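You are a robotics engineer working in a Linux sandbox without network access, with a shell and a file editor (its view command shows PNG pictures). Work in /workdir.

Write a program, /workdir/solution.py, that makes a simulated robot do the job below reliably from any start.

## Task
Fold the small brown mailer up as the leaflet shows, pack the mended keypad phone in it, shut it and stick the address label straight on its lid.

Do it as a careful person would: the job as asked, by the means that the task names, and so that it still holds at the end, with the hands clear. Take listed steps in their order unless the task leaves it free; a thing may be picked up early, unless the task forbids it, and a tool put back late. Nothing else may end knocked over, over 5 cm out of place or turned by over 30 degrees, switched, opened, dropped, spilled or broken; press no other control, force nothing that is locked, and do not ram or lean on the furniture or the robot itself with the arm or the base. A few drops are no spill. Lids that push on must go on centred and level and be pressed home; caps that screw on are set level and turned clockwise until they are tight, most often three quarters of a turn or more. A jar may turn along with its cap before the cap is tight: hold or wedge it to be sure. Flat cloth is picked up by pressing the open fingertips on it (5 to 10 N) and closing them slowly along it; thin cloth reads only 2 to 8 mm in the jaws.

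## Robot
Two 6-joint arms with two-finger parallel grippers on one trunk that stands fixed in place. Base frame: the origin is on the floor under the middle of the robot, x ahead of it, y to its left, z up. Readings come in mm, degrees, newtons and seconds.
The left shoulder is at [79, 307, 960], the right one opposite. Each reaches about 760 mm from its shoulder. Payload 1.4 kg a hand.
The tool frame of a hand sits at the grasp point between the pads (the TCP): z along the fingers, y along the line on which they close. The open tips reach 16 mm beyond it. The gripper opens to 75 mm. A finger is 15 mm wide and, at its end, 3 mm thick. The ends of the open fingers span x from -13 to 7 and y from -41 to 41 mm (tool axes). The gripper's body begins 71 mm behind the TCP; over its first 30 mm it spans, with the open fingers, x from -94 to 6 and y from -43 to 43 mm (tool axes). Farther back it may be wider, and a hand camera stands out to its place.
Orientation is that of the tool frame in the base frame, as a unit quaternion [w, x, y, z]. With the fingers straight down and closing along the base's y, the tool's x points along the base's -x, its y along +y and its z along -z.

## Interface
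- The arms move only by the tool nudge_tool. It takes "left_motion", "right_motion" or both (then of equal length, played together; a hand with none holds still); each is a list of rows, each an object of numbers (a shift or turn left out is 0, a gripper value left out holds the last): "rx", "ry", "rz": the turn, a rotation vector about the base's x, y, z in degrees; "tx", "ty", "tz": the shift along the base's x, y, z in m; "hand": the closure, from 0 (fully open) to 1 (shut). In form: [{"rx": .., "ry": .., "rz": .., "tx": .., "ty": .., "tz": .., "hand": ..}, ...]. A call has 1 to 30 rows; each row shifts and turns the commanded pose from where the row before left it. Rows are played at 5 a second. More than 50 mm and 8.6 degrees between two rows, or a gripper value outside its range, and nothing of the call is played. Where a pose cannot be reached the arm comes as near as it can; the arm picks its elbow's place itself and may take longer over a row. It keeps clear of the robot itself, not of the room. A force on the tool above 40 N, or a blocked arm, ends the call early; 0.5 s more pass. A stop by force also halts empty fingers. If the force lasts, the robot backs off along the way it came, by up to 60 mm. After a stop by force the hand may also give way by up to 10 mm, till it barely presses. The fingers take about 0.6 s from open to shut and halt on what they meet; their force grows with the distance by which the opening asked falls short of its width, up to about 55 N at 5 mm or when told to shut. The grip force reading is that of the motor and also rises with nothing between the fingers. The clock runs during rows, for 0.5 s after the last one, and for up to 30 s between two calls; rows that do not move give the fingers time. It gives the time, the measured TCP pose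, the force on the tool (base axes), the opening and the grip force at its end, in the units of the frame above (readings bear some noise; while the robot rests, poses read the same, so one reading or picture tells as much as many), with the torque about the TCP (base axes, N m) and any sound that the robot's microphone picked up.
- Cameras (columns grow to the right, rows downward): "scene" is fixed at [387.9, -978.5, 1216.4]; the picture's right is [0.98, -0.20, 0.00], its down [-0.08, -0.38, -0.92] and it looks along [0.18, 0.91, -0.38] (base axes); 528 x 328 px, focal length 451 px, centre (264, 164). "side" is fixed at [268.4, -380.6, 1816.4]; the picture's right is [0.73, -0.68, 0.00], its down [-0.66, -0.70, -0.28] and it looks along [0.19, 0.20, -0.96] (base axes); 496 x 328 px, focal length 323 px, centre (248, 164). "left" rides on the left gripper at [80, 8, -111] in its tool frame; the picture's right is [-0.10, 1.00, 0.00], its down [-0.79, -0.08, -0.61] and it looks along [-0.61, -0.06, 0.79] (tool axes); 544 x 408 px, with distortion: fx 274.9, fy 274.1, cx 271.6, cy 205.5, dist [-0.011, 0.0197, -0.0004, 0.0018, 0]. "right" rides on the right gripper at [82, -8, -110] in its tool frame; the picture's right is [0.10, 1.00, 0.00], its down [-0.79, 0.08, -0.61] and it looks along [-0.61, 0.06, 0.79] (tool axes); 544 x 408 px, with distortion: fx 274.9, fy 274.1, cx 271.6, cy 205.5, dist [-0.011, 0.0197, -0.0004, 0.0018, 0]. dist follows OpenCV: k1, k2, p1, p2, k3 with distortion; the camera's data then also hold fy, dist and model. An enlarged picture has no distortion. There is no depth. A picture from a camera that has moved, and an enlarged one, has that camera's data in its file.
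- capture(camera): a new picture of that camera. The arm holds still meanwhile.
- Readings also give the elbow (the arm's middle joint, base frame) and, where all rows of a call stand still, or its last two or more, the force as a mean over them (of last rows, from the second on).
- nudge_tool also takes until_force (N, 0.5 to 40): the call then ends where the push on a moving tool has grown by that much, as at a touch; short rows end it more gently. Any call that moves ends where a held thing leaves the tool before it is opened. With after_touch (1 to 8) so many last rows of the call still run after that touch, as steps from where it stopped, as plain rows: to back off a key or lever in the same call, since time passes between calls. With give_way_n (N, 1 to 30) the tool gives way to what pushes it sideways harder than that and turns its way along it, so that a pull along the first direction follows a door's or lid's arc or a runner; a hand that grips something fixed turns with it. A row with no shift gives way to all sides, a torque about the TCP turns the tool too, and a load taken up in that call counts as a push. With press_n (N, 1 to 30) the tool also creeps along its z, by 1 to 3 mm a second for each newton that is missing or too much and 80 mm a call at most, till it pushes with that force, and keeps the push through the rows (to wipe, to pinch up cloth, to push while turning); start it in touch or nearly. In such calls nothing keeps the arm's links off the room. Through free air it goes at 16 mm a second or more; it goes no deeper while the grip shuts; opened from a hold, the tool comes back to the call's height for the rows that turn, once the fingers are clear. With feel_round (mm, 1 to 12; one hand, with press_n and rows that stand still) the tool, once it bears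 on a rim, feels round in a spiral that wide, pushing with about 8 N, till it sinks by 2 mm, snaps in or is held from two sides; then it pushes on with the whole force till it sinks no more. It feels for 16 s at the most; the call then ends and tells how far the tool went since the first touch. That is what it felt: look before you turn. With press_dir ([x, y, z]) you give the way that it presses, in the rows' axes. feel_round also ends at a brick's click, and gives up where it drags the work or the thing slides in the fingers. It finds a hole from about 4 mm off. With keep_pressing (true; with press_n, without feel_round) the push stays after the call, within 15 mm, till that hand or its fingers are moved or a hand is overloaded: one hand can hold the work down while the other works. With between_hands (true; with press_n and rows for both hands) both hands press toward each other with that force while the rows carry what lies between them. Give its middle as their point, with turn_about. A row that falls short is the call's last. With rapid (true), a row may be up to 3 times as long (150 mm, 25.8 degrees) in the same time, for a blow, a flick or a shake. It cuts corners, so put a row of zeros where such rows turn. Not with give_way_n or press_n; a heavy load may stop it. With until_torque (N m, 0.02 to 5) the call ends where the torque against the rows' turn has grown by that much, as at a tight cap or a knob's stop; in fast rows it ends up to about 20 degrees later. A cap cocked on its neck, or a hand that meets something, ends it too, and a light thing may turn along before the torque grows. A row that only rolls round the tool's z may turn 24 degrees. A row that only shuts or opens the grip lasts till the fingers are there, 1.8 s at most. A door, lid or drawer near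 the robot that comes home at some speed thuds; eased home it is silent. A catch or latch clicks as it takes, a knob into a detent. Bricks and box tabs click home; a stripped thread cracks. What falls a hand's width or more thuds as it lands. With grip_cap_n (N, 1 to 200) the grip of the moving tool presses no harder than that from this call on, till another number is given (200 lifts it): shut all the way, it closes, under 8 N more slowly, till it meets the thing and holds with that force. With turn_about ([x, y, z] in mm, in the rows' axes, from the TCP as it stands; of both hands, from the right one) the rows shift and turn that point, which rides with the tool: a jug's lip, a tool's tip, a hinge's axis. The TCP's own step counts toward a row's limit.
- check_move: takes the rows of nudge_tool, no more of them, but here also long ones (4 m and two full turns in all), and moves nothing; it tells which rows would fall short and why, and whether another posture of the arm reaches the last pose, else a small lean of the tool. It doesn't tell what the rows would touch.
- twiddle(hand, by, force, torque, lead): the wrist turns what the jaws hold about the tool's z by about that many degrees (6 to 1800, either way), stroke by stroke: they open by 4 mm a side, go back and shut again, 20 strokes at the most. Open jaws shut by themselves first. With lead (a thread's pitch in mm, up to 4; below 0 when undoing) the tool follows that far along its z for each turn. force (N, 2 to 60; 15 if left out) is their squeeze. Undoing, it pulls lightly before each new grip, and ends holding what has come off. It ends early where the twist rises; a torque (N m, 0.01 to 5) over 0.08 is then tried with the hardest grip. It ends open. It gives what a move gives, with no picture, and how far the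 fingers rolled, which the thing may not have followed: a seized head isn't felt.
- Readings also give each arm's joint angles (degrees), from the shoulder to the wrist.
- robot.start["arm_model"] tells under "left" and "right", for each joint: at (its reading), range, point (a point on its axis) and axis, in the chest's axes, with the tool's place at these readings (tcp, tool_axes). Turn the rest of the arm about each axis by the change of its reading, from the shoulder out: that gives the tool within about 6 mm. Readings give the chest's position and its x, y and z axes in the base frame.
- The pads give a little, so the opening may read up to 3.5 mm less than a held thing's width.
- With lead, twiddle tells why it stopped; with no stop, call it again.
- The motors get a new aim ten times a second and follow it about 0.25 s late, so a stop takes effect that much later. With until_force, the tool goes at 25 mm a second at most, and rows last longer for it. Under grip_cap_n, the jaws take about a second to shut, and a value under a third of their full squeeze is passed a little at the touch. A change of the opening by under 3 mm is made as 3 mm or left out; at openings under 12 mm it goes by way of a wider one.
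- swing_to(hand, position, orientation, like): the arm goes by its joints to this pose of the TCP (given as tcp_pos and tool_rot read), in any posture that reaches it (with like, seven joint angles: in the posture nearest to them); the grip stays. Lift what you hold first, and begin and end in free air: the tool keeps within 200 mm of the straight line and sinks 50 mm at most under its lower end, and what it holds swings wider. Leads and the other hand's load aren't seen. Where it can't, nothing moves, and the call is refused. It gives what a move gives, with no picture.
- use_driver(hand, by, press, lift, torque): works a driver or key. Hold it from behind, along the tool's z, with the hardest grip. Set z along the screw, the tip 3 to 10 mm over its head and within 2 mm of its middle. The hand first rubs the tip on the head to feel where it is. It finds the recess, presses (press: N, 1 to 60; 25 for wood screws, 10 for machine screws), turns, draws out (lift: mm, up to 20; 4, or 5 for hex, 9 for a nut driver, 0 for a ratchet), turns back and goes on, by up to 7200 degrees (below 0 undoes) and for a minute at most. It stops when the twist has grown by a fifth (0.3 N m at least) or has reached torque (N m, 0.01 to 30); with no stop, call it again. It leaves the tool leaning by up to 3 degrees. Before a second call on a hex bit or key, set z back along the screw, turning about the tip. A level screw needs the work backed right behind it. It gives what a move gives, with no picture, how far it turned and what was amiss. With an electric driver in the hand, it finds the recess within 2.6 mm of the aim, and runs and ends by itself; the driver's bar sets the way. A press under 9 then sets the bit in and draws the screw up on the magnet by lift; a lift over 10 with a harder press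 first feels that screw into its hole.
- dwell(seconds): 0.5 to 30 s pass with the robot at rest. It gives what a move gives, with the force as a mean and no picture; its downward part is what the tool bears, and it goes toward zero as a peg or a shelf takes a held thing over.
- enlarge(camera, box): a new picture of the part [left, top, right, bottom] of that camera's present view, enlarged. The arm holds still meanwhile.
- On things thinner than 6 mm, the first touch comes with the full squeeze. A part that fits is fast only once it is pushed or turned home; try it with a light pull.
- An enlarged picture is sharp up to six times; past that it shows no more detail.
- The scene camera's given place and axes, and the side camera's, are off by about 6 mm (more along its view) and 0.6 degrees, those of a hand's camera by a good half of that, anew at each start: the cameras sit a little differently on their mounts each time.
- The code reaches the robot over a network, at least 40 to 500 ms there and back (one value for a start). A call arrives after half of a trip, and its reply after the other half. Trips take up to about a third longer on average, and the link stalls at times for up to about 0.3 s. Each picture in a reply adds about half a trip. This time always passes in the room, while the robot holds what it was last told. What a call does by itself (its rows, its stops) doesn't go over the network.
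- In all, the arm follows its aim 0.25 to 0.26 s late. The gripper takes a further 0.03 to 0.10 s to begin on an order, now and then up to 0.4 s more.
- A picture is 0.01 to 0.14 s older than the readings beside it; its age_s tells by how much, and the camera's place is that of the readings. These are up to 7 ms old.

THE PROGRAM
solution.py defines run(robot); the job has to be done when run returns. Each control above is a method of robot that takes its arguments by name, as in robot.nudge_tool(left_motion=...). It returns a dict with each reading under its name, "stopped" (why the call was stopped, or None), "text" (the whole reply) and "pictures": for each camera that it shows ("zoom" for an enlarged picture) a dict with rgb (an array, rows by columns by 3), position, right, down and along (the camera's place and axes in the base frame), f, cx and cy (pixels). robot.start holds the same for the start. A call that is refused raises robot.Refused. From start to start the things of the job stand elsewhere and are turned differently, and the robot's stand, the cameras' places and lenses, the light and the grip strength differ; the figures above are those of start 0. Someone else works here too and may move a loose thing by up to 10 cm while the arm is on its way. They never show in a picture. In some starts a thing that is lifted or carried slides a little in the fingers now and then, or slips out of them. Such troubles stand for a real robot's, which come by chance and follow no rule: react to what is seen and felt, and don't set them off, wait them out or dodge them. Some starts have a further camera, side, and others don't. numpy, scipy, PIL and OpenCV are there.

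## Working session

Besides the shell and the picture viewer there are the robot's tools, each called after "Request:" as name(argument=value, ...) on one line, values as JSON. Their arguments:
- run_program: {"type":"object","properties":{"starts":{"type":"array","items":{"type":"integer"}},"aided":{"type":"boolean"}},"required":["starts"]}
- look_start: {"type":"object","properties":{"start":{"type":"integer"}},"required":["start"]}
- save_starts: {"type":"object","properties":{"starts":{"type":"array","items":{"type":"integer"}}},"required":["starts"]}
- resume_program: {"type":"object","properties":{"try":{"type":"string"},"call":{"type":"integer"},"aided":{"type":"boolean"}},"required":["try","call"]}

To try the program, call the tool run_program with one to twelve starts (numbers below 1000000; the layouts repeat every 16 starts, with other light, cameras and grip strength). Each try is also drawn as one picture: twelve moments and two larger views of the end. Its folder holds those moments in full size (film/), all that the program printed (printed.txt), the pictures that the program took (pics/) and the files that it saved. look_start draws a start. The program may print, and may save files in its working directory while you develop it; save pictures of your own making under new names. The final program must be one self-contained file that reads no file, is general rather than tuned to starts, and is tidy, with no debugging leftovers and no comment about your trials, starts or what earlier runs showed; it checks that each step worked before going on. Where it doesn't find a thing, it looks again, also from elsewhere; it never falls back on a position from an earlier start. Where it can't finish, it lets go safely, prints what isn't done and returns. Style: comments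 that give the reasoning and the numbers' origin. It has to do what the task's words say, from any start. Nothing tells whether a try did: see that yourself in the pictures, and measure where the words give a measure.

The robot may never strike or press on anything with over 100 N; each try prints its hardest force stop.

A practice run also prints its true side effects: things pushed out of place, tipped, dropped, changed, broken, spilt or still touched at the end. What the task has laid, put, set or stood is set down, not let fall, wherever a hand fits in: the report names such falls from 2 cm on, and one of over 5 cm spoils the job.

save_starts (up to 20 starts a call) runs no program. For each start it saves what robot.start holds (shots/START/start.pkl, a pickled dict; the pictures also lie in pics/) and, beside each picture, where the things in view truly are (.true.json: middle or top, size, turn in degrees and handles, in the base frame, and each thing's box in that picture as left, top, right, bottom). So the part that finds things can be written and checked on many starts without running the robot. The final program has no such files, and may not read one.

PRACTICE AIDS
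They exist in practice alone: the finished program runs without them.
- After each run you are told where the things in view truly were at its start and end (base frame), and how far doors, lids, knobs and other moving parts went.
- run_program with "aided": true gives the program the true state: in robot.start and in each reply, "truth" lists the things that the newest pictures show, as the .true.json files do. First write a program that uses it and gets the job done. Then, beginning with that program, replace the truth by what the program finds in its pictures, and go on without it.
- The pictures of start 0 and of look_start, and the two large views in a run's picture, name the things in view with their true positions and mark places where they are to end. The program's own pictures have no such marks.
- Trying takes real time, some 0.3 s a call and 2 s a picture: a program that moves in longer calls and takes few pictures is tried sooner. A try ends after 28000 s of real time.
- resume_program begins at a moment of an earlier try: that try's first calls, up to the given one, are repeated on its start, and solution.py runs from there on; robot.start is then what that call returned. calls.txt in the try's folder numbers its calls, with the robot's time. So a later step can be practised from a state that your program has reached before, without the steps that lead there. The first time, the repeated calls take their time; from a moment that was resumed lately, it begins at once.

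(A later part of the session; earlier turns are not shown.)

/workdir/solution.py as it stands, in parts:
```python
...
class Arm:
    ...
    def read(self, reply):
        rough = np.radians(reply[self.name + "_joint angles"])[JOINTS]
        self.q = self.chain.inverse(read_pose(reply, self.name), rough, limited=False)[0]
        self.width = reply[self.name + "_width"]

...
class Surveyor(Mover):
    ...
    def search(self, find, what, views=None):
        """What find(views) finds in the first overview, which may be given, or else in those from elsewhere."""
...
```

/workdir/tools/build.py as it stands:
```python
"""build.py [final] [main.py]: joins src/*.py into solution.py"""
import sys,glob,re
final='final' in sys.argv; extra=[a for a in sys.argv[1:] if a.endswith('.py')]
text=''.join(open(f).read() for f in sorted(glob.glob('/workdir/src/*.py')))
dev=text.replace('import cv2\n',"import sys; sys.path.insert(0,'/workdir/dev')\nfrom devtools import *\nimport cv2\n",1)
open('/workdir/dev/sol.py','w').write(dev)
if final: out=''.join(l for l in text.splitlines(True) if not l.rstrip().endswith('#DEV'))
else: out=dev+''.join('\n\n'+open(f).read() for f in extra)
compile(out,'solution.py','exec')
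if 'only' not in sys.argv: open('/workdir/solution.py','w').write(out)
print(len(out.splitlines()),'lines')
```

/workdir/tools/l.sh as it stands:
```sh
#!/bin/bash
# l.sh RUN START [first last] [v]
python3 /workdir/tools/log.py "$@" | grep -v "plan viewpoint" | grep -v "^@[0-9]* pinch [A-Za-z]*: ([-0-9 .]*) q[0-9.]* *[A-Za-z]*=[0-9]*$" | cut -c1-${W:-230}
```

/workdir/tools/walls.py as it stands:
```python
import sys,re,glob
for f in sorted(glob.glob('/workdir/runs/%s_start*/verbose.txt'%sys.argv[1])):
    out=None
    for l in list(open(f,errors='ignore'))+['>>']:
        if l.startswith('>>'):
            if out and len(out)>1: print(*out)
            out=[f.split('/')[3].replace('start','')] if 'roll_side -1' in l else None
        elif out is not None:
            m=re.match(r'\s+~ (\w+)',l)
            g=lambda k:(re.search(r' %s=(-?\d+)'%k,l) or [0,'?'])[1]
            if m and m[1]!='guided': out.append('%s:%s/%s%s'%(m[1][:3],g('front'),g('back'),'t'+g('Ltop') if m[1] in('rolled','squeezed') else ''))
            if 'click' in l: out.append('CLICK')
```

Request:
run_program(starts=[41,32,33,36,38,42], aided=true)

```text
start 41: the program ran to its end; ended at 1876 s after 791 calls; force stops 0; side effects: none; picture: runs/083_start41/film.png
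truly, at the start (base frame, mm): small brown mailer middle [444.0, 127.0, 741.0], turned -108.0 degrees; mended keypad phone middle [413.0, 360.0, 748.0], turned -151.0 degrees; small brown mailer inside top [447.0, 126.0, 743.0], turned -108.0 degrees; address label middle [382.0, -178.0, 815.0], turned -95.0 degrees; small brown mailer right front ear middle [335.0, 44.0, 741.0], turned to -0.0 degrees (shut 90.0, open 0.0); small brown mailer right inner wall middle [390.0, -36.0, 741.0], turned to 0.0 degrees (shut 90.0, open 0.0); small brown mailer right wall top middle [398.0, -10.0, 741.0], turned to 0.0 degrees (shut 90.0, open 0.0); small brown mailer right outer wall middle [407.0, 16.0, 741.0], turned to 0.0 degrees (shut 90.0, open 0.0); label feeder middle [420.0, -181.0, 777.0], turned -95.0 degrees; small brown mailer left front ear middle [406.0, 259.0, 741.0], turned to -0.0 degrees (shut 90.0, open 0.0); small brown mailer right back ear middle [481.0, -4.0, 741.0], turned to 0.0 degrees (shut 90.0, open 0.0); small brown mailer front wall middle [370.0, 152.0, 741.0], turned to 0.0 degrees (shut 90.0, open 0.0); small brown mailer left outer wall middle [480.0, 239.0, 741.0], turned to 0.0 degrees (shut 90.0, open 0.0); small brown mailer left wall top middle [489.0, 265.0, 741.0], turned to 0.0 degrees (shut 90.0, open 0.0); small brown mailer left inner wall middle [497.0, 290.0, 741.0], turned to 0.0 degrees (shut 90.0, open 0.0); small brown mailer right lid wing middle [560.0, -16.0, 741.0], turned to 0.0 degrees (shut 90.0, open 0.0)
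truly, at the end (base frame, mm): small brown mailer middle [421.0, 11.0, 741.0], turned -87.0 degrees; small brown mailer inside top [425.0, 11.0, 743.0], turned -87.0 degrees; address label middle [424.0, -8.0, 789.0], turned -87.0 degrees; label feeder middle [420.0, -181.0, 777.0], turned -95.0 degrees; small brown mailer left wall top middle [415.0, 101.0, 790.0], turned to 82.0 degrees (shut 90.0, open 0.0); small brown mailer right wall top middle [426.0, -80.0, 790.0], turned to 82.6 degrees (shut 90.0, open 0.0); small brown mailer left front ear middle [384.0, 99.0, 765.0], turned to 89.5 degrees (shut 90.0, open 0.0); small brown mailer left outer wall middle [415.0, 104.0, 766.0], turned to 89.5 degrees (shut 90.0, open 0.0); small brown mailer right front ear middle [395.0, -81.0, 765.0], turned to 89.5 degrees (shut 90.0, open 0.0); small brown mailer left inner wall middle [415.0, 97.0, 767.0], turned to 97.1 degrees (shut 90.0, open 0.0); small brown mailer left lid wing middle [415.0, 93.0, 770.0], turned to 88.7 degrees (shut 90.0, open 0.0); small brown mailer right outer wall middle [426.0, -83.0, 766.0], turned to 89.5 degrees (shut 90.0, open 0.0); small brown mailer left back ear middle [445.0, 102.0, 764.0], turned to 89.5 degrees (shut 90.0, open 0.0); small brown mailer right inner wall middle [426.0, -76.0, 767.0], turned to 96.5 degrees (shut 90.0, open 0.0); small brown mailer right lid wing middle [425.0, -72.0, 770.0], turned to 88.7 degrees (shut 90.0, open 0.0); small brown mailer right back ear middle [456.0, -78.0, 764.0], turned to 89.5 degrees (shut 90.0, open 0.0)
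truly, parts that move: small brown mailer right front ear turns from 90 (shut) to 0 (open) degrees: -0 at the start, -11.9 to 150.4 on the way, 89.5 at the end; small brown mailer right inner wall turns from 90 (shut) to 0 (open) degrees: 0 at the start, -0.1 to 106.7 on the way, 96.5 at the end; small brown mailer right wall top turns from 90 (shut) to 0 (open) degrees: 0 at the start, -0.1 to 98.5 on the way, 82.6 at the end; small brown mailer right outer wall turns from 90 (shut) to 0 (open) degrees: 0 at the start, -0.1 to 90.8 on the way, 89.5 at the end; small brown mailer left front ear turns from 90 (shut) to 0 (open) degrees: -0 at the start, -11.9 to 148.8 on the way, 89.5 at the end; small brown mailer right back ear turns from 90 (shut) to 0 (open) degrees: 0 at the start, 0 to 140.4 on the way, 89.5 at the end; small brown mailer front wall turns from 90 (shut) to 0 (open) degrees: 0 at the start, 0 to 140.2 on the way, 89.1 at the end; small brown mailer left outer wall turns from 90 (shut) to 0 (open) degrees: 0 at the start, -0.1 to 91 on the way, 89.5 at the end
Done.

start 32: the program ran to its end; ended at 1202 s after 617 calls; force stops 0; side effects: none; picture: runs/083_start32/film.png
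truly, at the start (base frame, mm): small brown mailer middle [400.0, -111.0, 741.0], turned -90.0 degrees; mended keypad phone middle [604.0, 136.0, 748.0], turned -133.0 degrees; small brown mailer inside top [404.0, -111.0, 743.0], turned -90.0 degrees; address label middle [486.0, -431.0, 815.0], turned -94.0 degrees; small brown mailer right inner wall middle [400.0, -283.0, 741.0], turned to 0.0 degrees (shut 90.0, open 0.0); label feeder middle [524.0, -433.0, 777.0], turned -94.0 degrees; small brown mailer right front ear middle [323.0, -224.0, 741.0], turned to -0.0 degrees (shut 90.0, open 0.0); small brown mailer right wall top middle [400.0, -256.0, 741.0], turned to 0.0 degrees (shut 90.0, open 0.0); small brown mailer right outer wall middle [400.0, -228.0, 741.0], turned to 0.0 degrees (shut 90.0, open 0.0); small brown mailer left inner wall middle [400.0, 61.0, 741.0], turned to 0.0 degrees (shut 90.0, open 0.0); small brown mailer left wall top middle [400.0, 34.0, 741.0], turned to 0.0 degrees (shut 90.0, open 0.0)
truly, at the end (base frame, mm): small brown mailer middle [427.0, -23.0, 741.0], turned -91.0 degrees; mended keypad phone middle [426.0, -21.0, 751.0], turned -91.0 degrees; small brown mailer inside top [431.0, -23.0, 743.0], turned -91.0 degrees; address label middle [430.0, -40.0, 789.0], turned -91.0 degrees; label feeder middle [524.0, -433.0, 777.0], turned -94.0 degrees; small brown mailer right wall top middle [425.0, -113.0, 790.0], turned to 77.8 degrees (shut 90.0, open 0.0); small brown mailer right front ear middle [394.0, -113.0, 764.0], turned to 89.5 degrees (shut 90.0, open 0.0); small brown mailer right outer wall middle [425.0, -116.0, 766.0], turned to 89.6 degrees (shut 90.0, open 0.0); small brown mailer right inner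 wall middle [425.0, -109.0, 767.0], turned to 101.2 degrees (shut 90.0, open 0.0); small brown mailer right lid wing middle [425.0, -105.0, 770.0], turned to 88.7 degrees (shut 90.0, open 0.0); small brown mailer left wall top middle [428.0, 67.0, 790.0], turned to 77.6 degrees (shut 90.0, open 0.0); small brown mailer left front ear middle [397.0, 68.0, 764.0], turned to 89.5 degrees (shut 90.0, open 0.0); small brown mailer right back ear middle [455.0, -114.0, 764.0], turned to 89.5 degrees (shut 90.0, open 0.0); small brown mailer left outer wall middle [428.0, 71.0, 766.0], turned to 89.6 degrees (shut 90.0, open 0.0); small brown mailer left inner wall middle [428.0, 63.0, 767.0], turned to 101.4 degrees (shut 90.0, open 0.0); small brown mailer left lid wing middle [428.0, 59.0, 770.0], turned to 88.7 degrees (shut 90.0, open 0.0)
truly, parts that move: small brown mailer right inner wall turns from 90 (shut) to 0 (open) degrees: 0 at the start, 0 to 132.4 on the way, 101.2 at the end; small brown mailer right front ear turns from 90 (shut) to 0 (open) degrees: -0 at the start, -10.5 to 155 on the way, 89.5 at the end; small brown mailer right wall top turns from 90 (shut) to 0 (open) degrees: 0 at the start, -0.1 to 79.6 on the way, 77.8 at the end; small brown mailer right outer wall turns from 90 (shut) to 0 (open) degrees: 0 at the start, -0.1 to 90.7 on the way, 89.6 at the end; small brown mailer left inner wall turns from 90 (shut) to 0 (open) degrees: 0 at the start, -0.1 to 129.1 on the way, 101.4 at the end; small brown mailer left wall top turns from 90 (shut) to 0 (open) degrees: 0 at the start, 0 to 79.6 on the way, 77.6 at the end; small brown mailer front wall turns from 90 (shut) to 0 (open) degrees: 0 at the start, 0 to 139.5 on the way, 89.4 at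 the end; small brown mailer right back ear turns from 90 (shut) to 0 (open) degrees: 0 at the start, 0 to 143.6 on the way, 89.5 at the end
Done.

start 33: the program ran to its end; ended at 1366 s after 634 calls; force stops 0; side effects: none; picture: runs/083_start33/film.png
truly, at the start (base frame, mm): small brown mailer middle [451.0, -70.0, 741.0], turned -163.0 degrees; mended keypad phone middle [386.0, 216.0, 748.0], turned 10.0 degrees; small brown mailer inside top [452.0, -74.0, 743.0], turned -163.0 degrees; address label middle [596.0, -310.0, 815.0], turned -122.0 degrees; small brown mailer right front ear middle [320.0, -30.0, 741.0], turned to -0.0 degrees (shut 90.0, open 0.0); small brown mailer front wall middle [428.0, 4.0, 741.0], turned to 0.0 degrees (shut 90.0, open 0.0); small brown mailer right outer wall middle [339.0, -105.0, 741.0], turned to -0.0 degrees (shut 90.0, open 0.0); small brown mailer right wall top middle [312.0, -113.0, 741.0], turned to -0.0 degrees (shut 90.0, open 0.0); small brown mailer right inner wall middle [287.0, -120.0, 741.0], turned to -0.0 degrees (shut 90.0, open 0.0); small brown mailer left front ear middle [537.0, 36.0, 741.0], turned to -0.0 degrees (shut 90.0, open 0.0); small brown mailer left outer wall middle [563.0, -36.0, 741.0], turned to -0.0 degrees (shut 90.0, open 0.0); small brown mailer right back ear middle [365.0, -177.0, 741.0], turned to 0.0 degrees (shut 90.0, open 0.0); small brown mailer back wall middle [474.0, -145.0, 741.0], turned to -0.0 degrees (shut 90.0, open 0.0); small brown mailer left wall top middle [590.0, -28.0, 741.0], turned to 0.0 degrees (shut 90.0, open 0.0); small brown mailer right lid wing middle [402.0, -248.0, 741.0], turned to 0.0 degrees (shut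 90.0, open 0.0); small brown mailer left inner wall middle [615.0, -21.0, 741.0], turned to 0.0 degrees (shut 90.0, open 0.0)
truly, at the end (base frame, mm): small brown mailer middle [419.0, 14.0, 741.0], turned -85.0 degrees; mended keypad phone middle [417.0, 17.0, 751.0], turned -85.0 degrees; small brown mailer inside top [423.0, 14.0, 743.0], turned -85.0 degrees; address label middle [423.0, -4.0, 789.0], turned -86.0 degrees; small brown mailer left wall top middle [411.0, 104.0, 790.0], turned to 78.4 degrees (shut 90.0, open 0.0); small brown mailer left front ear middle [380.0, 101.0, 765.0], turned to 89.5 degrees (shut 90.0, open 0.0); small brown mailer left outer wall middle [411.0, 107.0, 766.0], turned to 89.5 degrees (shut 90.0, open 0.0); small brown mailer left inner wall middle [411.0, 100.0, 767.0], turned to 100.6 degrees (shut 90.0, open 0.0); small brown mailer right wall top middle [427.0, -76.0, 790.0], turned to 80.3 degrees (shut 90.0, open 0.0); small brown mailer left lid wing middle [411.0, 96.0, 770.0], turned to 88.7 degrees (shut 90.0, open 0.0); small brown mailer right front ear middle [397.0, -78.0, 765.0], turned to 89.5 degrees (shut 90.0, open 0.0); small brown mailer left back ear middle [441.0, 107.0, 764.0], turned to 89.5 degrees (shut 90.0, open 0.0); small brown mailer right outer wall middle [428.0, -79.0, 766.0], turned to 89.5 degrees (shut 90.0, open 0.0); small brown mailer right inner wall middle [427.0, -72.0, 767.0], turned to 98.8 degrees (shut 90.0, open 0.0); small brown mailer right lid wing middle [426.0, -68.0, 770.0], turned to 88.7 degrees (shut 90.0, open 0.0); small brown mailer right back ear middle [457.0, -73.0, 764.0], turned to 89.5 degrees (shut 90.0, open 0.0)
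truly, parts that move: small brown mailer right front ear turns from 90 (shut) to 0 (open) degrees: -0 at the start, -11 to 145.5 on the way, 89.5 at the end; small brown mailer front wall turns from 90 (shut) to 0 (open) degrees: 0 at the start, -0.3 to 139.8 on the way, 89.2 at the end; small brown mailer right outer wall turns from 90 (shut) to 0 (open) degrees: -0 at the start, -0.1 to 90.7 on the way, 89.5 at the end; small brown mailer right wall top turns from 90 (shut) to 0 (open) degrees: -0 at the start, -0.9 to 82 on the way, 80.3 at the end; small brown mailer right inner wall turns from 90 (shut) to 0 (open) degrees: -0 at the start, -0 to 132.1 on the way, 98.8 at the end; small brown mailer left front ear turns from 90 (shut) to 0 (open) degrees: -0 at the start, -11 to 145.6 on the way, 89.5 at the end; small brown mailer left outer wall turns from 90 (shut) to 0 (open) degrees: -0 at the start, -0.1 to 90.7 on the way, 89.5 at the end; small brown mailer right back ear turns from 90 (shut) to 0 (open) degrees: 0 at the start, 0 to 141.9 on the way, 89.5 at the end
Done.

start 36: the program ran to its end; ended at 1324 s after 643 calls; force stops 0; side effects: none; picture: runs/083_start36/film.png
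truly, at the start (base frame, mm): small brown mailer middle [448.0, 98.0, 741.0], turned -96.0 degrees; mended keypad phone middle [606.0, 297.0, 748.0], turned 140.0 degrees; small brown mailer inside top [452.0, 98.0, 743.0], turned -96.0 degrees; address label middle [496.0, -251.0, 815.0], turned -121.0 degrees; label feeder middle [529.0, -270.0, 777.0], turned -121.0 degrees; small brown mailer left front ear middle [383.0, 219.0, 741.0], turned to -0.0 degrees (shut 90.0, open 0.0); small brown mailer left inner wall middle [465.0, 269.0, 741.0], turned to 0.0 degrees (shut 90.0, open 0.0); small brown mailer left wall top middle [462.0, 243.0, 741.0], turned to 0.0 degrees (shut 90.0, open 0.0); small brown mailer left outer wall middle [460.0, 215.0, 741.0], turned to 0.0 degrees (shut 90.0, open 0.0)
truly, at the end (base frame, mm): small brown mailer middle [398.0, 2.0, 741.0], turned -89.0 degrees; mended keypad phone middle [397.0, 5.0, 751.0], turned 92.0 degrees; small brown mailer inside top [402.0, 2.0, 743.0], turned -89.0 degrees; address label middle [400.0, -17.0, 789.0], turned -89.0 degrees; label feeder middle [529.0, -270.0, 777.0], turned -121.0 degrees; small brown mailer left wall top middle [396.0, 92.0, 790.0], turned to 77.5 degrees (shut 90.0, open 0.0); small brown mailer right wall top middle [400.0, -88.0, 790.0], turned to 80.5 degrees (shut 90.0, open 0.0); small brown mailer right front ear middle [369.0, -89.0, 765.0], turned to 89.5 degrees (shut 90.0, open 0.0); small brown mailer left front ear middle [365.0, 91.0, 765.0], turned to 89.5 degrees (shut 90.0, open 0.0); small brown mailer left outer wall middle [396.0, 95.0, 766.0], turned to 89.6 degrees (shut 90.0, open 0.0); small brown mailer right outer wall middle [400.0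, -92.0, 766.0], turned to 89.5 degrees (shut 90.0, open 0.0); small brown mailer left inner wall middle [396.0, 88.0, 767.0], turned to 101.5 degrees (shut 90.0, open 0.0); small brown mailer left lid wing middle [396.0, 84.0, 770.0], turned to 88.7 degrees (shut 90.0, open 0.0); small brown mailer right inner wall middle [400.0, -85.0, 767.0], turned to 98.5 degrees (shut 90.0, open 0.0); small brown mailer right lid wing middle [400.0, -81.0, 770.0], turned to 88.7 degrees (shut 90.0, open 0.0); small brown mailer left back ear middle [426.0, 93.0, 764.0], turned to 89.5 degrees (shut 90.0, open 0.0)
truly, parts that move: small brown mailer left front ear turns from 90 (shut) to 0 (open) degrees: -0 at the start, -1.2 to 150.8 on the way, 89.5 at the end; small brown mailer left inner wall turns from 90 (shut) to 0 (open) degrees: 0 at the start, 0 to 124.7 on the way, 101.5 at the end; small brown mailer left wall top turns from 90 (shut) to 0 (open) degrees: 0 at the start, 0 to 80.4 on the way, 77.5 at the end; small brown mailer left outer wall turns from 90 (shut) to 0 (open) degrees: 0 at the start, -0.1 to 90.6 on the way, 89.6 at the end; small brown mailer front wall turns from 90 (shut) to 0 (open) degrees: 0 at the start, 0 to 134.8 on the way, 89.2 at the end; small brown mailer right inner wall turns from 90 (shut) to 0 (open) degrees: 0 at the start, 0 to 132.9 on the way, 98.5 at the end; small brown mailer right front ear turns from 90 (shut) to 0 (open) degrees: -0 at the start, -1.2 to 150.4 on the way, 89.5 at the end; small brown mailer right wall top turns from 90 (shut) to 0 (open) degrees: 0 at the start, -0.4 to 82.2 on the way, 80.5 at the end
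Done.

start 38: the program ran to its end; ended at 1237 s after 600 calls; force stops 0; side effects: none; picture: runs/083_start38/film.png
truly, at the start (base frame, mm): small brown mailer middle [478.0, 52.0, 741.0], turned -86.0 degrees; mended keypad phone middle [536.0, 269.0, 748.0], turned -13.0 degrees; small brown mailer inside top [482.0, 52.0, 743.0], turned -86.0 degrees; address label middle [614.0, -246.0, 815.0], turned -69.0 degrees; small brown mailer left inner wall middle [468.0, 223.0, 741.0], turned to 0.0 degrees (shut 90.0, open 0.0); small brown mailer left wall top middle [470.0, 197.0, 741.0], turned to 0.0 degrees (shut 90.0, open 0.0); small brown mailer left front ear middle [395.0, 160.0, 741.0], turned to -0.0 degrees (shut 90.0, open 0.0); small brown mailer right inner wall middle [489.0, -119.0, 741.0], turned to 0.0 degrees (shut 90.0, open 0.0)
truly, at the end (base frame, mm): small brown mailer middle [418.0, -2.0, 741.0], turned -88.0 degrees; mended keypad phone middle [412.0, 5.0, 751.0], turned -88.0 degrees; small brown mailer inside top [422.0, -2.0, 743.0], turned -88.0 degrees; address label middle [418.0, -22.0, 789.0], turned -89.0 degrees; small brown mailer left wall top middle [416.0, 88.0, 790.0], turned to 79.1 degrees (shut 90.0, open 0.0); small brown mailer right wall top middle [421.0, -92.0, 790.0], turned to 79.4 degrees (shut 90.0, open 0.0); small brown mailer right front ear middle [390.0, -93.0, 765.0], turned to 89.5 degrees (shut 90.0, open 0.0); small brown mailer left front ear middle [385.0, 87.0, 765.0], turned to 89.5 degrees (shut 90.0, open 0.0); small brown mailer left outer wall middle [416.0, 91.0, 766.0], turned to 89.5 degrees (shut 90.0, open 0.0); small brown mailer right outer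 wall middle [421.0, -96.0, 766.0], turned to 89.5 degrees (shut 90.0, open 0.0); small brown mailer left inner wall middle [416.0, 84.0, 767.0], turned to 99.8 degrees (shut 90.0, open 0.0); small brown mailer left lid wing middle [416.0, 80.0, 770.0], turned to 88.7 degrees (shut 90.0, open 0.0); small brown mailer right inner wall middle [421.0, -89.0, 767.0], turned to 99.6 degrees (shut 90.0, open 0.0); small brown mailer right lid wing middle [420.0, -84.0, 770.0], turned to 88.7 degrees (shut 90.0, open 0.0); small brown mailer left back ear middle [446.0, 89.0, 764.0], turned to 89.5 degrees (shut 90.0, open 0.0); small brown mailer right back ear middle [451.0, -91.0, 764.0], turned to 89.5 degrees (shut 90.0, open 0.0)
truly, parts that move: small brown mailer left inner wall turns from 90 (shut) to 0 (open) degrees: 0 at the start, 0 to 127.3 on the way, 99.8 at the end; small brown mailer left wall top turns from 90 (shut) to 0 (open) degrees: 0 at the start, 0 to 81.1 on the way, 79.1 at the end; small brown mailer left front ear turns from 90 (shut) to 0 (open) degrees: -0 at the start, -8.7 to 146.3 on the way, 89.5 at the end; small brown mailer right inner wall turns from 90 (shut) to 0 (open) degrees: 0 at the start, 0 to 132.3 on the way, 99.6 at the end; small brown mailer right front ear turns from 90 (shut) to 0 (open) degrees: -0 at the start, -8.7 to 145.9 on the way, 89.5 at the end; small brown mailer left outer wall turns from 90 (shut) to 0 (open) degrees: -0 at the start, -0.1 to 90.6 on the way, 89.5 at the end; small brown mailer front wall turns from 90 (shut) to 0 (open) degrees: 0 at the start, 0 to 138.7 on the way, 89.2 at the end; small brown mailer right wall top turns from 90 (shut) to 0 (open) degrees: 0 at the start, -0.1 to 82 on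 the way, 79.4 at the end
Done.

start 42: the program ran to its end; ended at 1217 s after 628 calls; force stops 0; side effects: none; picture: runs/083_start42/film.png
truly, at the start (base frame, mm): small brown mailer middle [401.0, 29.0, 741.0], turned -82.0 degrees; mended keypad phone middle [525.0, 246.0, 748.0], turned -43.0 degrees; small brown mailer inside top [405.0, 29.0, 743.0], turned -82.0 degrees; address label middle [525.0, -250.0, 815.0], turned -97.0 degrees; small brown mailer right front ear middle [341.0, -94.0, 741.0], turned to -0.0 degrees (shut 90.0, open 0.0); small brown mailer right wall top middle [421.0, -115.0, 741.0], turned to 0.0 degrees (shut 90.0, open 0.0); small brown mailer right outer wall middle [417.0, -88.0, 741.0], turned to 0.0 degrees (shut 90.0, open 0.0); small brown mailer right inner wall middle [425.0, -141.0, 741.0], turned to 0.0 degrees (shut 90.0, open 0.0); small brown mailer front wall middle [324.0, 18.0, 741.0], turned to 0.0 degrees (shut 90.0, open 0.0); small brown mailer right back ear middle [493.0, -73.0, 741.0], turned to 0.0 degrees (shut 90.0, open 0.0); small brown mailer back wall middle [478.0, 40.0, 741.0], turned to -0.0 degrees (shut 90.0, open 0.0); small brown mailer left front ear middle [309.0, 130.0, 741.0], turned to -0.0 degrees (shut 90.0, open 0.0); label feeder middle [562.0, -255.0, 777.0], turned -97.0 degrees; small brown mailer right lid wing middle [569.0, -47.0, 741.0], turned to 0.0 degrees (shut 90.0, open 0.0); small brown mailer left outer wall middle [384.0, 145.0, 741.0], turned to 0.0 degrees (shut 90.0, open 0.0); small brown mailer lid middle [554.0, 51.0, 741.0], turned to -0.0 degrees (shut 90.0, open 0.0)
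truly, at the end (base frame, mm): small brown mailer middle [398.0, 2.0, 741.0], turned -83.0 degrees; mended keypad phone middle [393.0, 7.0, 751.0], turned -83.0 degrees; small brown mailer inside top [402.0, 2.0, 743.0], turned -83.0 degrees; address label middle [400.0, -18.0, 789.0], turned -83.0 degrees; small brown mailer left wall top middle [386.0, 91.0, 790.0], turned to 77.4 degrees (shut 90.0, open 0.0); small brown mailer right wall top middle [410.0, -88.0, 790.0], turned to 79.8 degrees (shut 90.0, open 0.0); small brown mailer right front ear middle [379.0, -91.0, 765.0], turned to 89.5 degrees (shut 90.0, open 0.0); small brown mailer left outer wall middle [386.0, 95.0, 766.0], turned to 89.6 degrees (shut 90.0, open 0.0); small brown mailer left front ear middle [355.0, 87.0, 765.0], turned to 89.5 degrees (shut 90.0, open 0.0); small brown mailer left inner wall middle [387.0, 88.0, 767.0], turned to 101.6 degrees (shut 90.0, open 0.0); small brown mailer right outer wall middle [410.0, -91.0, 766.0], turned to 89.5 degrees (shut 90.0, open 0.0); small brown mailer left lid wing middle [387.0, 84.0, 770.0], turned to 88.7 degrees (shut 90.0, open 0.0); label feeder middle [562.0, -255.0, 777.0], turned -97.0 degrees; small brown mailer left back ear middle [416.0, 95.0, 764.0], turned to 89.5 degrees (shut 90.0, open 0.0); small brown mailer right inner wall middle [409.0, -84.0, 767.0], turned to 99.2 degrees (shut 90.0, open 0.0); small brown mailer right lid wing middle [408.0, -80.0, 770.0], turned to 88.7 degrees (shut 90.0, open 0.0)
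truly, parts that move: small brown mailer right front ear turns from 90 (shut) to 0 (open) degrees: -0 at the start, -10.8 to 143.2 on the way, 89.5 at the end; small brown mailer right wall top turns from 90 (shut) to 0 (open) degrees: 0 at the start, -0.1 to 98.1 on the way, 79.8 at the end; small brown mailer right outer wall turns from 90 (shut) to 0 (open) degrees: 0 at the start, -0.1 to 90.6 on the way, 89.5 at the end; small brown mailer right inner wall turns from 90 (shut) to 0 (open) degrees: 0 at the start, -0.2 to 107.9 on the way, 99.2 at the end; small brown mailer front wall turns from 90 (shut) to 0 (open) degrees: 0 at the start, 0 to 139.7 on the way, 89.2 at the end; small brown mailer right back ear turns from 90 (shut) to 0 (open) degrees: 0 at the start, -0.1 to 142.1 on the way, 89.5 at the end; small brown mailer back wall turns from 90 (shut) to 0 (open) degrees: -0 at the start, -0 to 130.2 on the way, 91.3 at the end; small brown mailer left front ear turns from 90 (shut) to 0 (open) degrees: -0 at the start, -10.8 to 148.9 on the way, 89.5 at the end
Done.
```

```bash
cd /workdir; python3 tools/walls.py 083; for s in 41 32 33 36 38 42; do echo "== $s"; W=230 tools/l.sh 083 $s | grep -E "limit|FAILED|END|draw|phone found|press_lid|shut_lid|flatten" | cut -c1-230; done
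```

```text
083_32 pre:84/90 roc:93/82 roc:?/93 upr:?/92 eas:?/89 squ:82/85t56 CLICK rol:83/85t80
083_33 pre:82/90 roc:92/84 roc:?/93 upr:?/92 eas:80/85 squ:81/82t59 CLICK rol:83/83t80
083_36 pre:80/85 roc:91/81 roc:78/92 upr:78/92 eas:79/81 squ:80/81t56 rol:82/82t74 eas:82/81 squ:82/82t60 CLICK rol:83/83t80
083_38 pre:82/91 pre:82/93 pre:82/93 roc:89/90 roc:?/93 upr:?/92 eas:?/89 squ:?/88t58 CLICK rol:?/89t81
083_41 pre:85/92 pre:81/93 pre:82/93 roc:86/92 roc:?/92 upr:?/92 eas:?/85 squ:?/84t85 CLICK rol:?/84t81
083_42 pre:84/91 roc:91/85 roc:?/93 upr:?/92 eas:?/89 squ:?/88t57 rol:83/88t79 CLICK
== 41
@709 shut_lid: station [408.5 132.7 -75.9] 10.0 -> (0.0, ([410, 10, -88])) 1; way 33; (410 11 -87.) tuck=52 <Rwing=81(86!)>
@720 shut_lid: (410 12 -86.) lid=86 tuck=90 <q0.89> <Rwing=81(89!)>
== 32
@49 draw_phone: station [407.4 -112.8 -90.3] 12.0 -> ((2.0), ([410, -50, -94])) 2; plan carry_phone left reach -11; move phone [336 190 60]; phone lies [-2.8 -0 0.2]; (408 -113 -90.) 
@547 shut_lid: (434 -26 -91.) lid=86 tuck=90 <Lwing=84(89!)> <Rwing=81(89!)>
@577 stick_label: close-up [-3.9 0.4 2.2 0 0 0.9]; in hand [2.3 -0.6 2.6 -0.9 0.7 -0.7] 0.82; (434 -25 -91.)  <Lwing=84(89!)> <Rwing=81(89!)> on lid [-3.8 5.5 -0 0.5] 0.64; END #617 t1202 wall1383 cpu157;
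== 33
@555 shut_lid: !left the tool; (410 14 -85.) lid=87 tuck=90 <Lwing=81(89!)> <Rwing=79(89!)>
@595 stick_label: close-up [-4.9 2.7 3.1 0 0 0.3]; in hand [-3.8 0.8 2.6 0 0.4 1.6] 0.89; (410 14 -85.)  <Lwing=81(89!)> <Rwing=79(89!)> on lid [-1.3 4.5 -0.6 -0.3] 0.54; END #634 t1366 wall1543 cpu160;
== 36
@90 pinch Rin: (421 17 -89.) Rin=11 phone found [614.1 298.6 -40.6];
@404 flatten_wing 1: plan right reach -36; station [416.3 59.6 -80.9] inf -> ((2.7), ([410, -50, -94])) 14; way 40; (407 -51 -94.) 
@415 flatten_wing 1: (408 -52 -94.) Rwing=0
@573 shut_lid: !left the tool; (409 4 -89.) back=92 front=89 lid=87 tuck=90 <Lwing=82(89!)> <Rwing=82(89!)>
@606 stick_label: close-up [-1.6 1.3 2.4 0 0 0.2]; in hand [-1.5 2.5 3.5 0.8 0.1 1.1] 0.87; (408 4 -89.)  <Lwing=82(89!)> <Rwing=82(89!)> on lid [-2.2 3.6 -0.4 -0.6] 0.64; END #643 t1324 wall1543 cpu190;
== 38
@527 shut_lid: (411 0 -88.) lid=87 tuck=90 <Rwing=80(89!)>
@562 stick_label: close-up [-6.2 -2 0.2 0 0 -0.1]; in hand [-0.4 1.4 1 0.6 -0.3 0.9] 0.88; (411 1 -88.)  <Rwing=80(89!)> on lid [1.3 1.8 -0.6 -0.2] 0.64; END #600 t1236 wall1413 cpu147;
== 42
@455 pack: FAILED the phone is not where it was; (388 12 -84.)  phone found [383.5 260.5 1.6];
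@553 shut_lid: !left the tool; (398 -2 -83.) lid=87 tuck=90 <Rwing=83(89!)>
@591 stick_label: close-up [-2.5 0.1 -0 0 0 0.4]; in hand [0.7 -0.5 2.2 -0.1 0.4 -0.9] 0.88; (398 -1 -82.)  <Rwing=83(89!)> on lid [1.4 1 -3.1 -0.3] 0.65; END #628 t1217 wall1396 cpu151;
```

View /workdir/runs/083_start41/film.png

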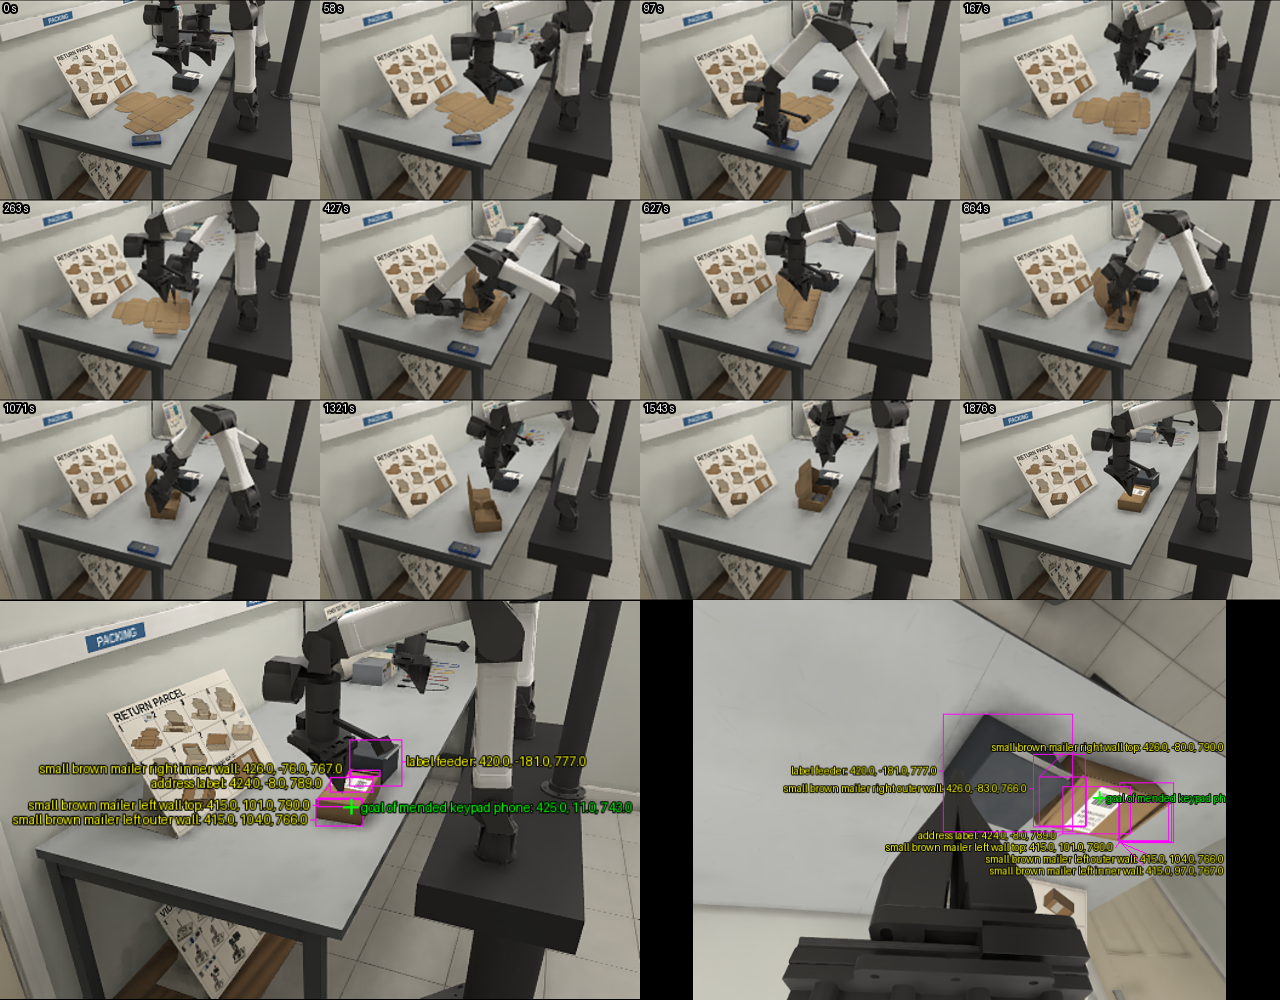

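```bash
cd /workdir; W=400 tools/l.sh 083 41 | tail -1; python3 tools/build.py final; cat > /tmp/w/lint.py <<'EOF'
import ast,re,collections
s=open('/workdir/solution.py').read(); t=ast.parse(s)
words=collections.Counter(re.findall(r'[A-Za-z_][A-Za-z_0-9]*',s))
defs=[]
for n in ast.walk(t):
    if isinstance(n,(ast.FunctionDef,ast.ClassDef)): defs.append(n.name)
for n in t.body:
    if isinstance(n,ast.Assign):
        defs+=[x.id for tg in n.targets for x in ast.walk(tg) if isinstance(x,ast.Name)]
    if isinstance(n,(ast.Import,ast.ImportFrom)): defs+=[(a.asname or a.name) for a in n.names]
print('unused:',[d for d in defs if words[d]<2])
for f in ast.walk(t):
    if isinstance(f,ast.FunctionDef):
        st={x.id for x in ast.walk(f) if isinstance(x,ast.Name) and isinstance(x.ctx,ast.Store)}|{a.arg for a in f.args.args}
        ld={x.id for x in ast.walk(f) if isinstance(x,ast.Name) and isinstance(x.ctx,ast.Load)}
        if st-ld-{'_','self'}: print(f.name,st-ld-{'_','self'})
print('long',[(i+1,len(l)) for i,l in enumerate(s.split('\n')) if len(l)>140])
print([l.strip()[:80] for l in s.split('\n') if re.search(r'dev_|\bD\.|DEV|truth|open\(|TODO|start \d|run \d|layout',l)])
EOF
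python3 /tmp/w/lint.py
```

```text
@749 stick_label: close-up [-2.3 -2.2 0.5 0 0 0.1]; in hand [-4.6 -0.4 3 -0.9 0.4 0.3] 0.85; (403 116 -89.)  <q0.47> <MERR [-105.   -1.   -2.]> <Rwing=81(89!)> (409 11 -87.) lid=83 <Rwing=81(89!)> <lid=83(91!)> on lid [0.4 5 -0.3 -3.9] 0.64; END #791 t1875 wall2103 cpu403;
2570 lines
unused: ['run']
read_mailer {'share'}
long [(1791, 146), (2244, 146), (2296, 143)]
[]
```

```bash
cd /workdir; cat src/50_views.py | sed -n 1,144p; cat src/55_things.py
```

```text
# ---------------------------------------------------------------------------------------------------- pictures
def warmth(rgb):
    """The log of red over blue, which shade does not change: 0 on the bench, 0.46 on card, far below 0 on the phone."""
    return np.log((rgb[..., 0] + 6) / (rgb[..., 2] + 6))


def white_point(rgb):
    """A camera's colour cast. The grey bench is the coolest of the large bright things in a picture."""
    smooth = cv2.GaussianBlur(np.float32(rgb), (0, 0), 2)
    bright = smooth[smooth.mean(2) >= min(90, np.percentile(smooth.mean(2), 80))]
    grey = bright[np.abs(warmth(bright) - np.percentile(warmth(bright), 12)) < 0.02].mean(0)
    return grey / grey.mean()


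class View:
    """A picture and the true pose of its camera."""

    def __init__(self, picture, T):
        self.T, self.white = T, white_point(picture["rgb"])
        self.rgb = np.float32(picture["rgb"] / self.white)
        self.focal = np.array([picture["f"], picture.get("fy", picture["f"])])
        self.centre = np.array([picture["cx"], picture["cy"]])
        self.distortion = picture.get("dist", np.zeros(5))
        self.size = np.array(self.rgb.shape[1::-1])
        smooth = cv2.GaussianBlur(self.rgb, (0, 0), 0.7)
        self.warmth, self.light = warmth(smooth), smooth.mean(2)
        # The robot hides things: with its black arms, and with its trunk, which overhangs the bench up to TRUNK.
        columns, rows = (np.stack(np.meshgrid(*map(np.arange, self.size)), -1) - self.centre).T.swapaxes(1, 2)
        rays = vector(columns / self.focal[0], rows / self.focal[1], 1) @ T[:3, :3].T
        behind = rays[..., 0] * (T[2, 3] - TABLE) < np.minimum(rays[..., 2], 0) * (T[0, 3] - TRUNK - 8)
        black = np.uint8((smooth.max(2) < 62) & (np.abs(self.warmth) < 0.2) | behind)
        self.hidden = np.float32(cv2.dilate(cv2.morphologyEx(black, cv2.MORPH_OPEN, np.ones((5, 5))), np.ones((7, 7))))
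        # +1 where the picture shows card, -1 where it shows something else, 0 where the robot or the phone hides it.
        self.card = np.clip((self.warmth - 0.26) / 0.12, -1, 1) * (1 - self.hidden) * (self.warmth > -0.2)
        self.marks = np.dstack([np.clip(self.warmth, 0, 0.5), np.log(self.light + 10)])

    def project(self, points, T=None):
        """Pixels of points, with OpenCV's lens model. Points behind the camera land outside the picture."""
        p = apply(inv(self.T if T is None else T), points)
        xy = np.where(p[..., 2:] > 20, p[..., :2] / np.maximum(p[..., 2:], 20), 5.0)
        k1, k2, p1, p2, k3 = self.distortion
        r2 = np.minimum((xy ** 2).sum(-1, keepdims=True), 3)
        tangential = np.array([p2, p1])
        xy = xy * (1 + r2 * (k1 + r2 * (k2 + r2 * k3)) + 2 * (xy @ tangential)[..., None]) + r2 * tangential
        return xy * self.focal + self.centre

    def inside(self, pixels, border=3):
        return ((pixels > border) & (pixels < self.size - border)).all(-1)

    @staticmethod
    def sample(image, pixels):
        """Values of an image between its pixels, whose middles lie at half numbers."""
        flat = np.float32(pixels.reshape(-1, 2) - 0.5)
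        grid = np.resize(flat, (len(flat) // 1000 + 1, 1000, 2))  # remap takes no very long rows
        values = cv2.remap(np.float32(image), grid, None, cv2.INTER_LINEAR, borderMode=cv2.BORDER_REPLICATE)
        return values.reshape(-1, *image.shape[2:])[:len(flat)].reshape(pixels.shape[:-1] + image.shape[2:])

    def seen_from_above(self, image, grid):
        pixels = self.project(grid)
        return self.sample(image, pixels) * self.inside(pixels)

    def edges(self, image, points, along, reach, T=None, past_dark=False):
        """Looks for the strongest fall of an image across an outline, within `reach` pixels to either side.

        Gives the pixels found, the outward normals there, and the height of the fall (0 where it cannot be seen).
        """
        pixels = self.project(points, T)
        normal = unit(self.project(points + along, T) - pixels)[:, ::-1] * (-1, 1)
        steps = np.arange(-reach - 1, reach + 1.01, 0.25)
        probes = pixels[:, None] + steps[:, None] * normal[:, None]
        profile, hidden = self.sample(image, probes), self.hidden * (not past_dark)
        fall, steps = (profile[:, :-8] - profile[:, 8:]) * (self.sample(hidden, probes)[:, 4:-4] < 0.5), steps[4:-4]
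        height = fall.max(1, keepdims=True)
        weight = np.maximum(fall - 0.6 * height, 0) * (np.abs(steps - steps[fall.argmax(1), None]) < 2.5)
        found = pixels + normal * ((weight @ steps) / (weight.sum(1) + 1e-9))[:, None]
        return found, normal, height[:, 0] * self.inside(pixels, 4) * (self.sample(hidden, found) < 0.1)


def ground_grid(centre, half, z, pitch):
    """Points on a level, indexed [y, x] like an image."""
    xs, ys = (centre[k] + np.arange(-half[k], half[k] + 1, pitch) for k in (0, 1))
    return lifted(np.stack(np.meshgrid(xs, ys), -1), z)


def match_shape(evidence, grid, outline, yaws, rim):
    """Where an outline best covers positive evidence and has negative evidence in a rim round it.

    Gives the pose and the score, which is 1 if all of shape and rim agree.
    """
    pitch = grid[0, 1, 0] - grid[0, 0, 0]
    middle = (outline.min(0) + outline.max(0)) / 2
    r = int((np.linalg.norm(outline - middle, axis=1).max() + rim) / pitch) + 1
    evidence, best = np.float32(np.pad(evidence, r)), (-np.inf, None)
    for yaw in yaws:
        R, shape = rot(EZ, yaw)[:2, :2], np.zeros((2 * r + 1, 2 * r + 1), np.uint8)
        cv2.fillPoly(shape, [np.int32(((outline - middle) @ R.T / pitch + r) * 16)], 1, shift=4)
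        ring = (cv2.distanceTransform(1 - shape, cv2.DIST_L2, 3) <= rim / pitch) & (shape == 0)
        scores = cv2.matchTemplate(evidence, np.float32(shape / shape.sum() - ring / ring.sum()) / 2, cv2.TM_CCORR)
        _, score, _, (i, j) = cv2.minMaxLoc(scores)
        if score > best[0]:
            best = (score, level(*(grid[j, i, :2] - R @ middle), yaw, grid[0, 0, 2]))
    return best[1], best[0]


def find_blank(views):
    """The flat blank's rough pose anywhere on the bench, or None."""
    grid = ground_grid((450, 0), (400, 520), TABLE + CARD, 5)
    evidence = np.clip(sum(view.seen_from_above(view.card, grid) for view in views) / 2, -1, 1)
    M, score = match_shape(evidence, grid, BLANK, range(-180, 180, 4), 25)
    dev_log("  blank", xy_yaw(M), round(score, 2))  #DEV
    return M if score > 0.4 else None


BLANK_EDGE = edge_samples(BLANK, 4)


def camera_from_blank(view, M):
    """The camera's pose in the frame of the flat blank, and the information matrix of that fit; None if it fails.

    The pose read from the motors is some degrees off, so the blank is first matched as a whole.
    """
    grid = ground_grid(apply(M, (0, 70, 0)), (320, 320), TABLE + CARD, 4)
    yaw = xy_yaw(M)[2]
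    rough, _ = match_shape(view.seen_from_above(view.card, grid), grid, BLANK, yaw + np.arange(-12, 13, 3), 25)
    T, (points, along) = inv(rough) @ view.T, BLANK_EDGE
    image = cv2.GaussianBlur(view.rgb[..., 0] - view.rgb[..., 2], (0, 0), 0.6)
    for reach in (24, 16, 10, 6, 4, 3, 3):
        found, normal, height = view.edges(image, points, along, reach, T)
        use = height > 12
        if use.sum() < 60:
            return None

        def misfit(x):
            pixels = view.project(points[use], T @ pose(from_rotvec(x[3:] / 200), x[:3]))
            return ((pixels - found[use]) * normal[use]).sum(1)

        fit = least_squares(misfit, np.zeros(6), loss="cauchy", f_scale=max(0.4, reach / 8))
        T = T @ pose(from_rotvec(fit.x[3:] / 200), fit.x[:3])
    dev_log("  blank fit", use.sum(), round(float(np.median(np.abs(fit.fun))), 2), verbose=True)  #DEV
    return (T, fit.jac.T @ fit.jac) if np.median(np.abs(fit.fun)) < 0.3 and use.sum() > 100 else None




# ---------------------------------------------------------------------------------------------------- other things
# Sizes as measured in calibrated pictures; the leaflet is an A3 board that leans back on a stand.
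PHONE = np.array([112, 48, 17.0])
FEEDER = np.array([120, 118, 75.0])
LABEL = np.array([60, 90.0])
LABEL_OUT = 38  # the label's middle lies this far in front of the feeder's
LEAFLET = np.array([420, 297.0])
LEAFLET_SLOPE = 60


def mosaic(views, image, grid):
    """The median of what the views show at the points of a grid; only what truly lies there is sharp in it."""
    layers = []
    for view in views:
        pixels = view.project(grid)
        layers.append(np.where(view.inside(pixels) & (view.sample(view.hidden, pixels) < 0.1),
                               view.sample(image(view), pixels), np.nan))
    layers, count = np.sort(layers, 0), np.isfinite(layers).sum(0)
    return np.take_along_axis(layers, np.maximum(count - 1, 0)[None] // 2, 0)[0]


def find_bench(views, M):
    """The bench's near edge (x) and left edge (y), and the pose of the leaflet's foot; None if that is not seen.

    The bench is square to the robot. It is the coolest grey in sight; floor, walls and paper are all warmer.
    """
    grid = ground_grid((550, 50), (400, 550), TABLE, 4)
    warm = cv2.medianBlur(np.float32(np.nan_to_num(mosaic(views, lambda view: view.warmth, grid), nan=-1)), 3)
    known = (warm > -0.1) & (BLANK_SHAPE.distance(apply(inv(M), grid)) > 6)
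    bench = np.clip((0.03 - warm) / 0.02, -1, 1) * known
    xs, ys = grid[0, :, 0], grid[:, 0, 1]
    # The corner that has the most bench beyond it and to its right.
    covered = np.cumsum(np.cumsum(bench[:, xs < 620][:, ::-1], 1)[:, ::-1], 0)
    j, i = np.unravel_index(covered.argmax(), covered.shape)
    near, left = xs[i], ys[j]
    paper = -bench * ((grid[..., 0] > near + 250) & (grid[..., 1] < left))
    foot, score = match_shape(paper, grid, rectangle(LEAFLET[0], 40) + (0, 20), range(-120, -59, 2), 24)
    return (near, left, foot) if score > 0.3 else None


def blue_patches(view):
    """The outlines of blue things. The phone is blue all round its dark face, so their hulls show all of it."""
    blue = np.uint8((view.warmth < -0.35) & (view.rgb[..., 2] > 30))
    contours = cv2.findContours(cv2.morphologyEx(blue, cv2.MORPH_CLOSE, np.ones((9, 9))), cv2.RETR_EXTERNAL,
                                cv2.CHAIN_APPROX_SIMPLE)[0]
    return [hull for hull in map(cv2.convexHull, contours) if cv2.contourArea(hull) > 80]


def find_phone(views, floor=TABLE):
    """The pose of the middle of the phone's underside, or None. Fits a box with round corners to its silhouettes."""
    grid, patches, evidence = ground_grid((470, 0), (330, 520), floor + PHONE[2], 4), [], 0
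    for view in views:
        patches.append(blue_patches(view))
        filled = cv2.drawContours(np.zeros_like(view.light), patches[-1], -1, 1.0, cv2.FILLED)
        evidence = evidence + view.seen_from_above(filled - (1 - filled) * (1 - view.hidden), grid)
    rough, score = match_shape(np.clip(evidence, -1, 1), grid, rectangle(*PHONE[:2]), range(-90, 90, 6), 16)
    if score < 0.4:
        return None
    corners = np.vstack([rectangle(*(PHONE[:2] - cut)) for cut in ((0, 12), (3.5, 3.5), (12, 0))])
    corners = np.vstack([lifted(corners, 2), lifted(corners, PHONE[2] - 1)])
    directions, extents = np.array([(cos(a), sin(a)) for a in range(0, 360, 15)]), []
    for view, hulls in zip(views, patches):
        middle = view.project(rough[:3, 3]).tolist()
        for hull in (h[:, 0] + 0.5 for h in hulls if cv2.pointPolygonTest(h, middle, False) > 0):
            farthest = hull[(hull @ directions.T).argmax(0)]
            free = view.inside(farthest) & (view.sample(view.hidden, farthest + 4 * directions) < 0.1)
            extents.append((view, directions[free], (farthest * directions).sum(1)[free]))
    if sum(len(extent) for _, _, extent in extents) < 12:
        return None

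    def misfit(x):  # x[3] lets the blur of the pictures widen all silhouettes alike
        points = apply(level(*x[:3], floor), corners)
        return np.concatenate([(view.project(points) @ ways.T).max(0) + x[3] - extent for view, ways, extent in extents])

    return level(*least_squares(misfit, [*xy_yaw(rough), 0], loss="cauchy", f_scale=0.7).x[:3], floor)


def unprinted(view, pixels):
    """The brightness with the label's print closed over."""
    return cv2.morphologyEx(view.light, cv2.MORPH_CLOSE, np.ones((pixels, pixels)))


def whiteness(view):
    """+1 on the label, about 0 on the bench, and -1 on the dark feeder."""
    bench = np.median(view.light[(np.abs(view.warmth) < 0.03) & (view.light > 90)])
    return np.interp(unprinted(view, 9) / min(bench, 195), (0.45, 1, 1.2), (-1, 0, 1)) * (view.warmth < 0.08)


def fit_label(views, make, x, spread, reaches=(10, 6, 4, 3)):
    """Moves the label's outline make(x) onto its edges in the pictures; `spread` is how well x is known already.

    Gives x and the share of the outline that was found where the fit has it.
    """
    (points, along), start = edge_samples(rectangle(*LABEL), 3), np.r_[x, 0.0]
    images = [unprinted(view, 7) for view in views]
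    x = start  # its last number lets the blur of the pictures widen the outline
    for reach in reaches:
        L, edges = make(x[:-1]), []
        for view, image in zip(views, images):
            found, normal, height = view.edges(image, apply(L, points), along @ L[:3, :3].T, reach, past_dark=True)
            edges.append((view, points[height > 12], found[height > 12], normal[height > 12]))

        def misfit(x):
            return np.concatenate([((view.project(apply(make(x[:-1]), p)) - found) * normal).sum(1) + x[-1]
                                   for view, p, found, normal in edges] + [(x - start) / np.r_[spread, 0.3] * 0.5])

        fit = least_squares(misfit, x, loss="cauchy", f_scale=reach / 6)
        x = fit.x
    return x[:-1], (np.abs(fit.fun[:-len(x)]) < 1.5).sum() / len(points) / len(views)


def find_label(views, doubt=0.01):
    """The pose of the label on its feeder, or None. Its free end (-Y) points roughly at the robot.

    doubt: the mm by which its height may differ from the feeder's; only a close-up can tell that.
    """
    top = TABLE + FEEDER[2]
    grid, corners = ground_grid((470, 0), (330, 560), top, 3), lifted(rectangle(*LABEL))
    evidence = sum(view.seen_from_above(whiteness(view), grid) for view in views)
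    rough, score = match_shape(np.clip(evidence / min(2, len(views)), -1, 1), grid, rectangle(*LABEL), range(-150, -29, 4), 12)
    views = [view for view in views if view.inside(view.project(apply(rough, corners))).all()
             and view.sample(whiteness(view), view.project(apply(rough, 0.8 * corners))).min() > 0]
    if score < 0.4 or not views:
        return None
    x, share = fit_label(views, lambda x: level(*x), [*xy_yaw(rough), top], [20, 20, 10, doubt])
    dev_log("  label", x, round(score, 2), round(share, 2), len(views), verbose=True)  #DEV
    return level(*x) if share > 0.35 else None
```

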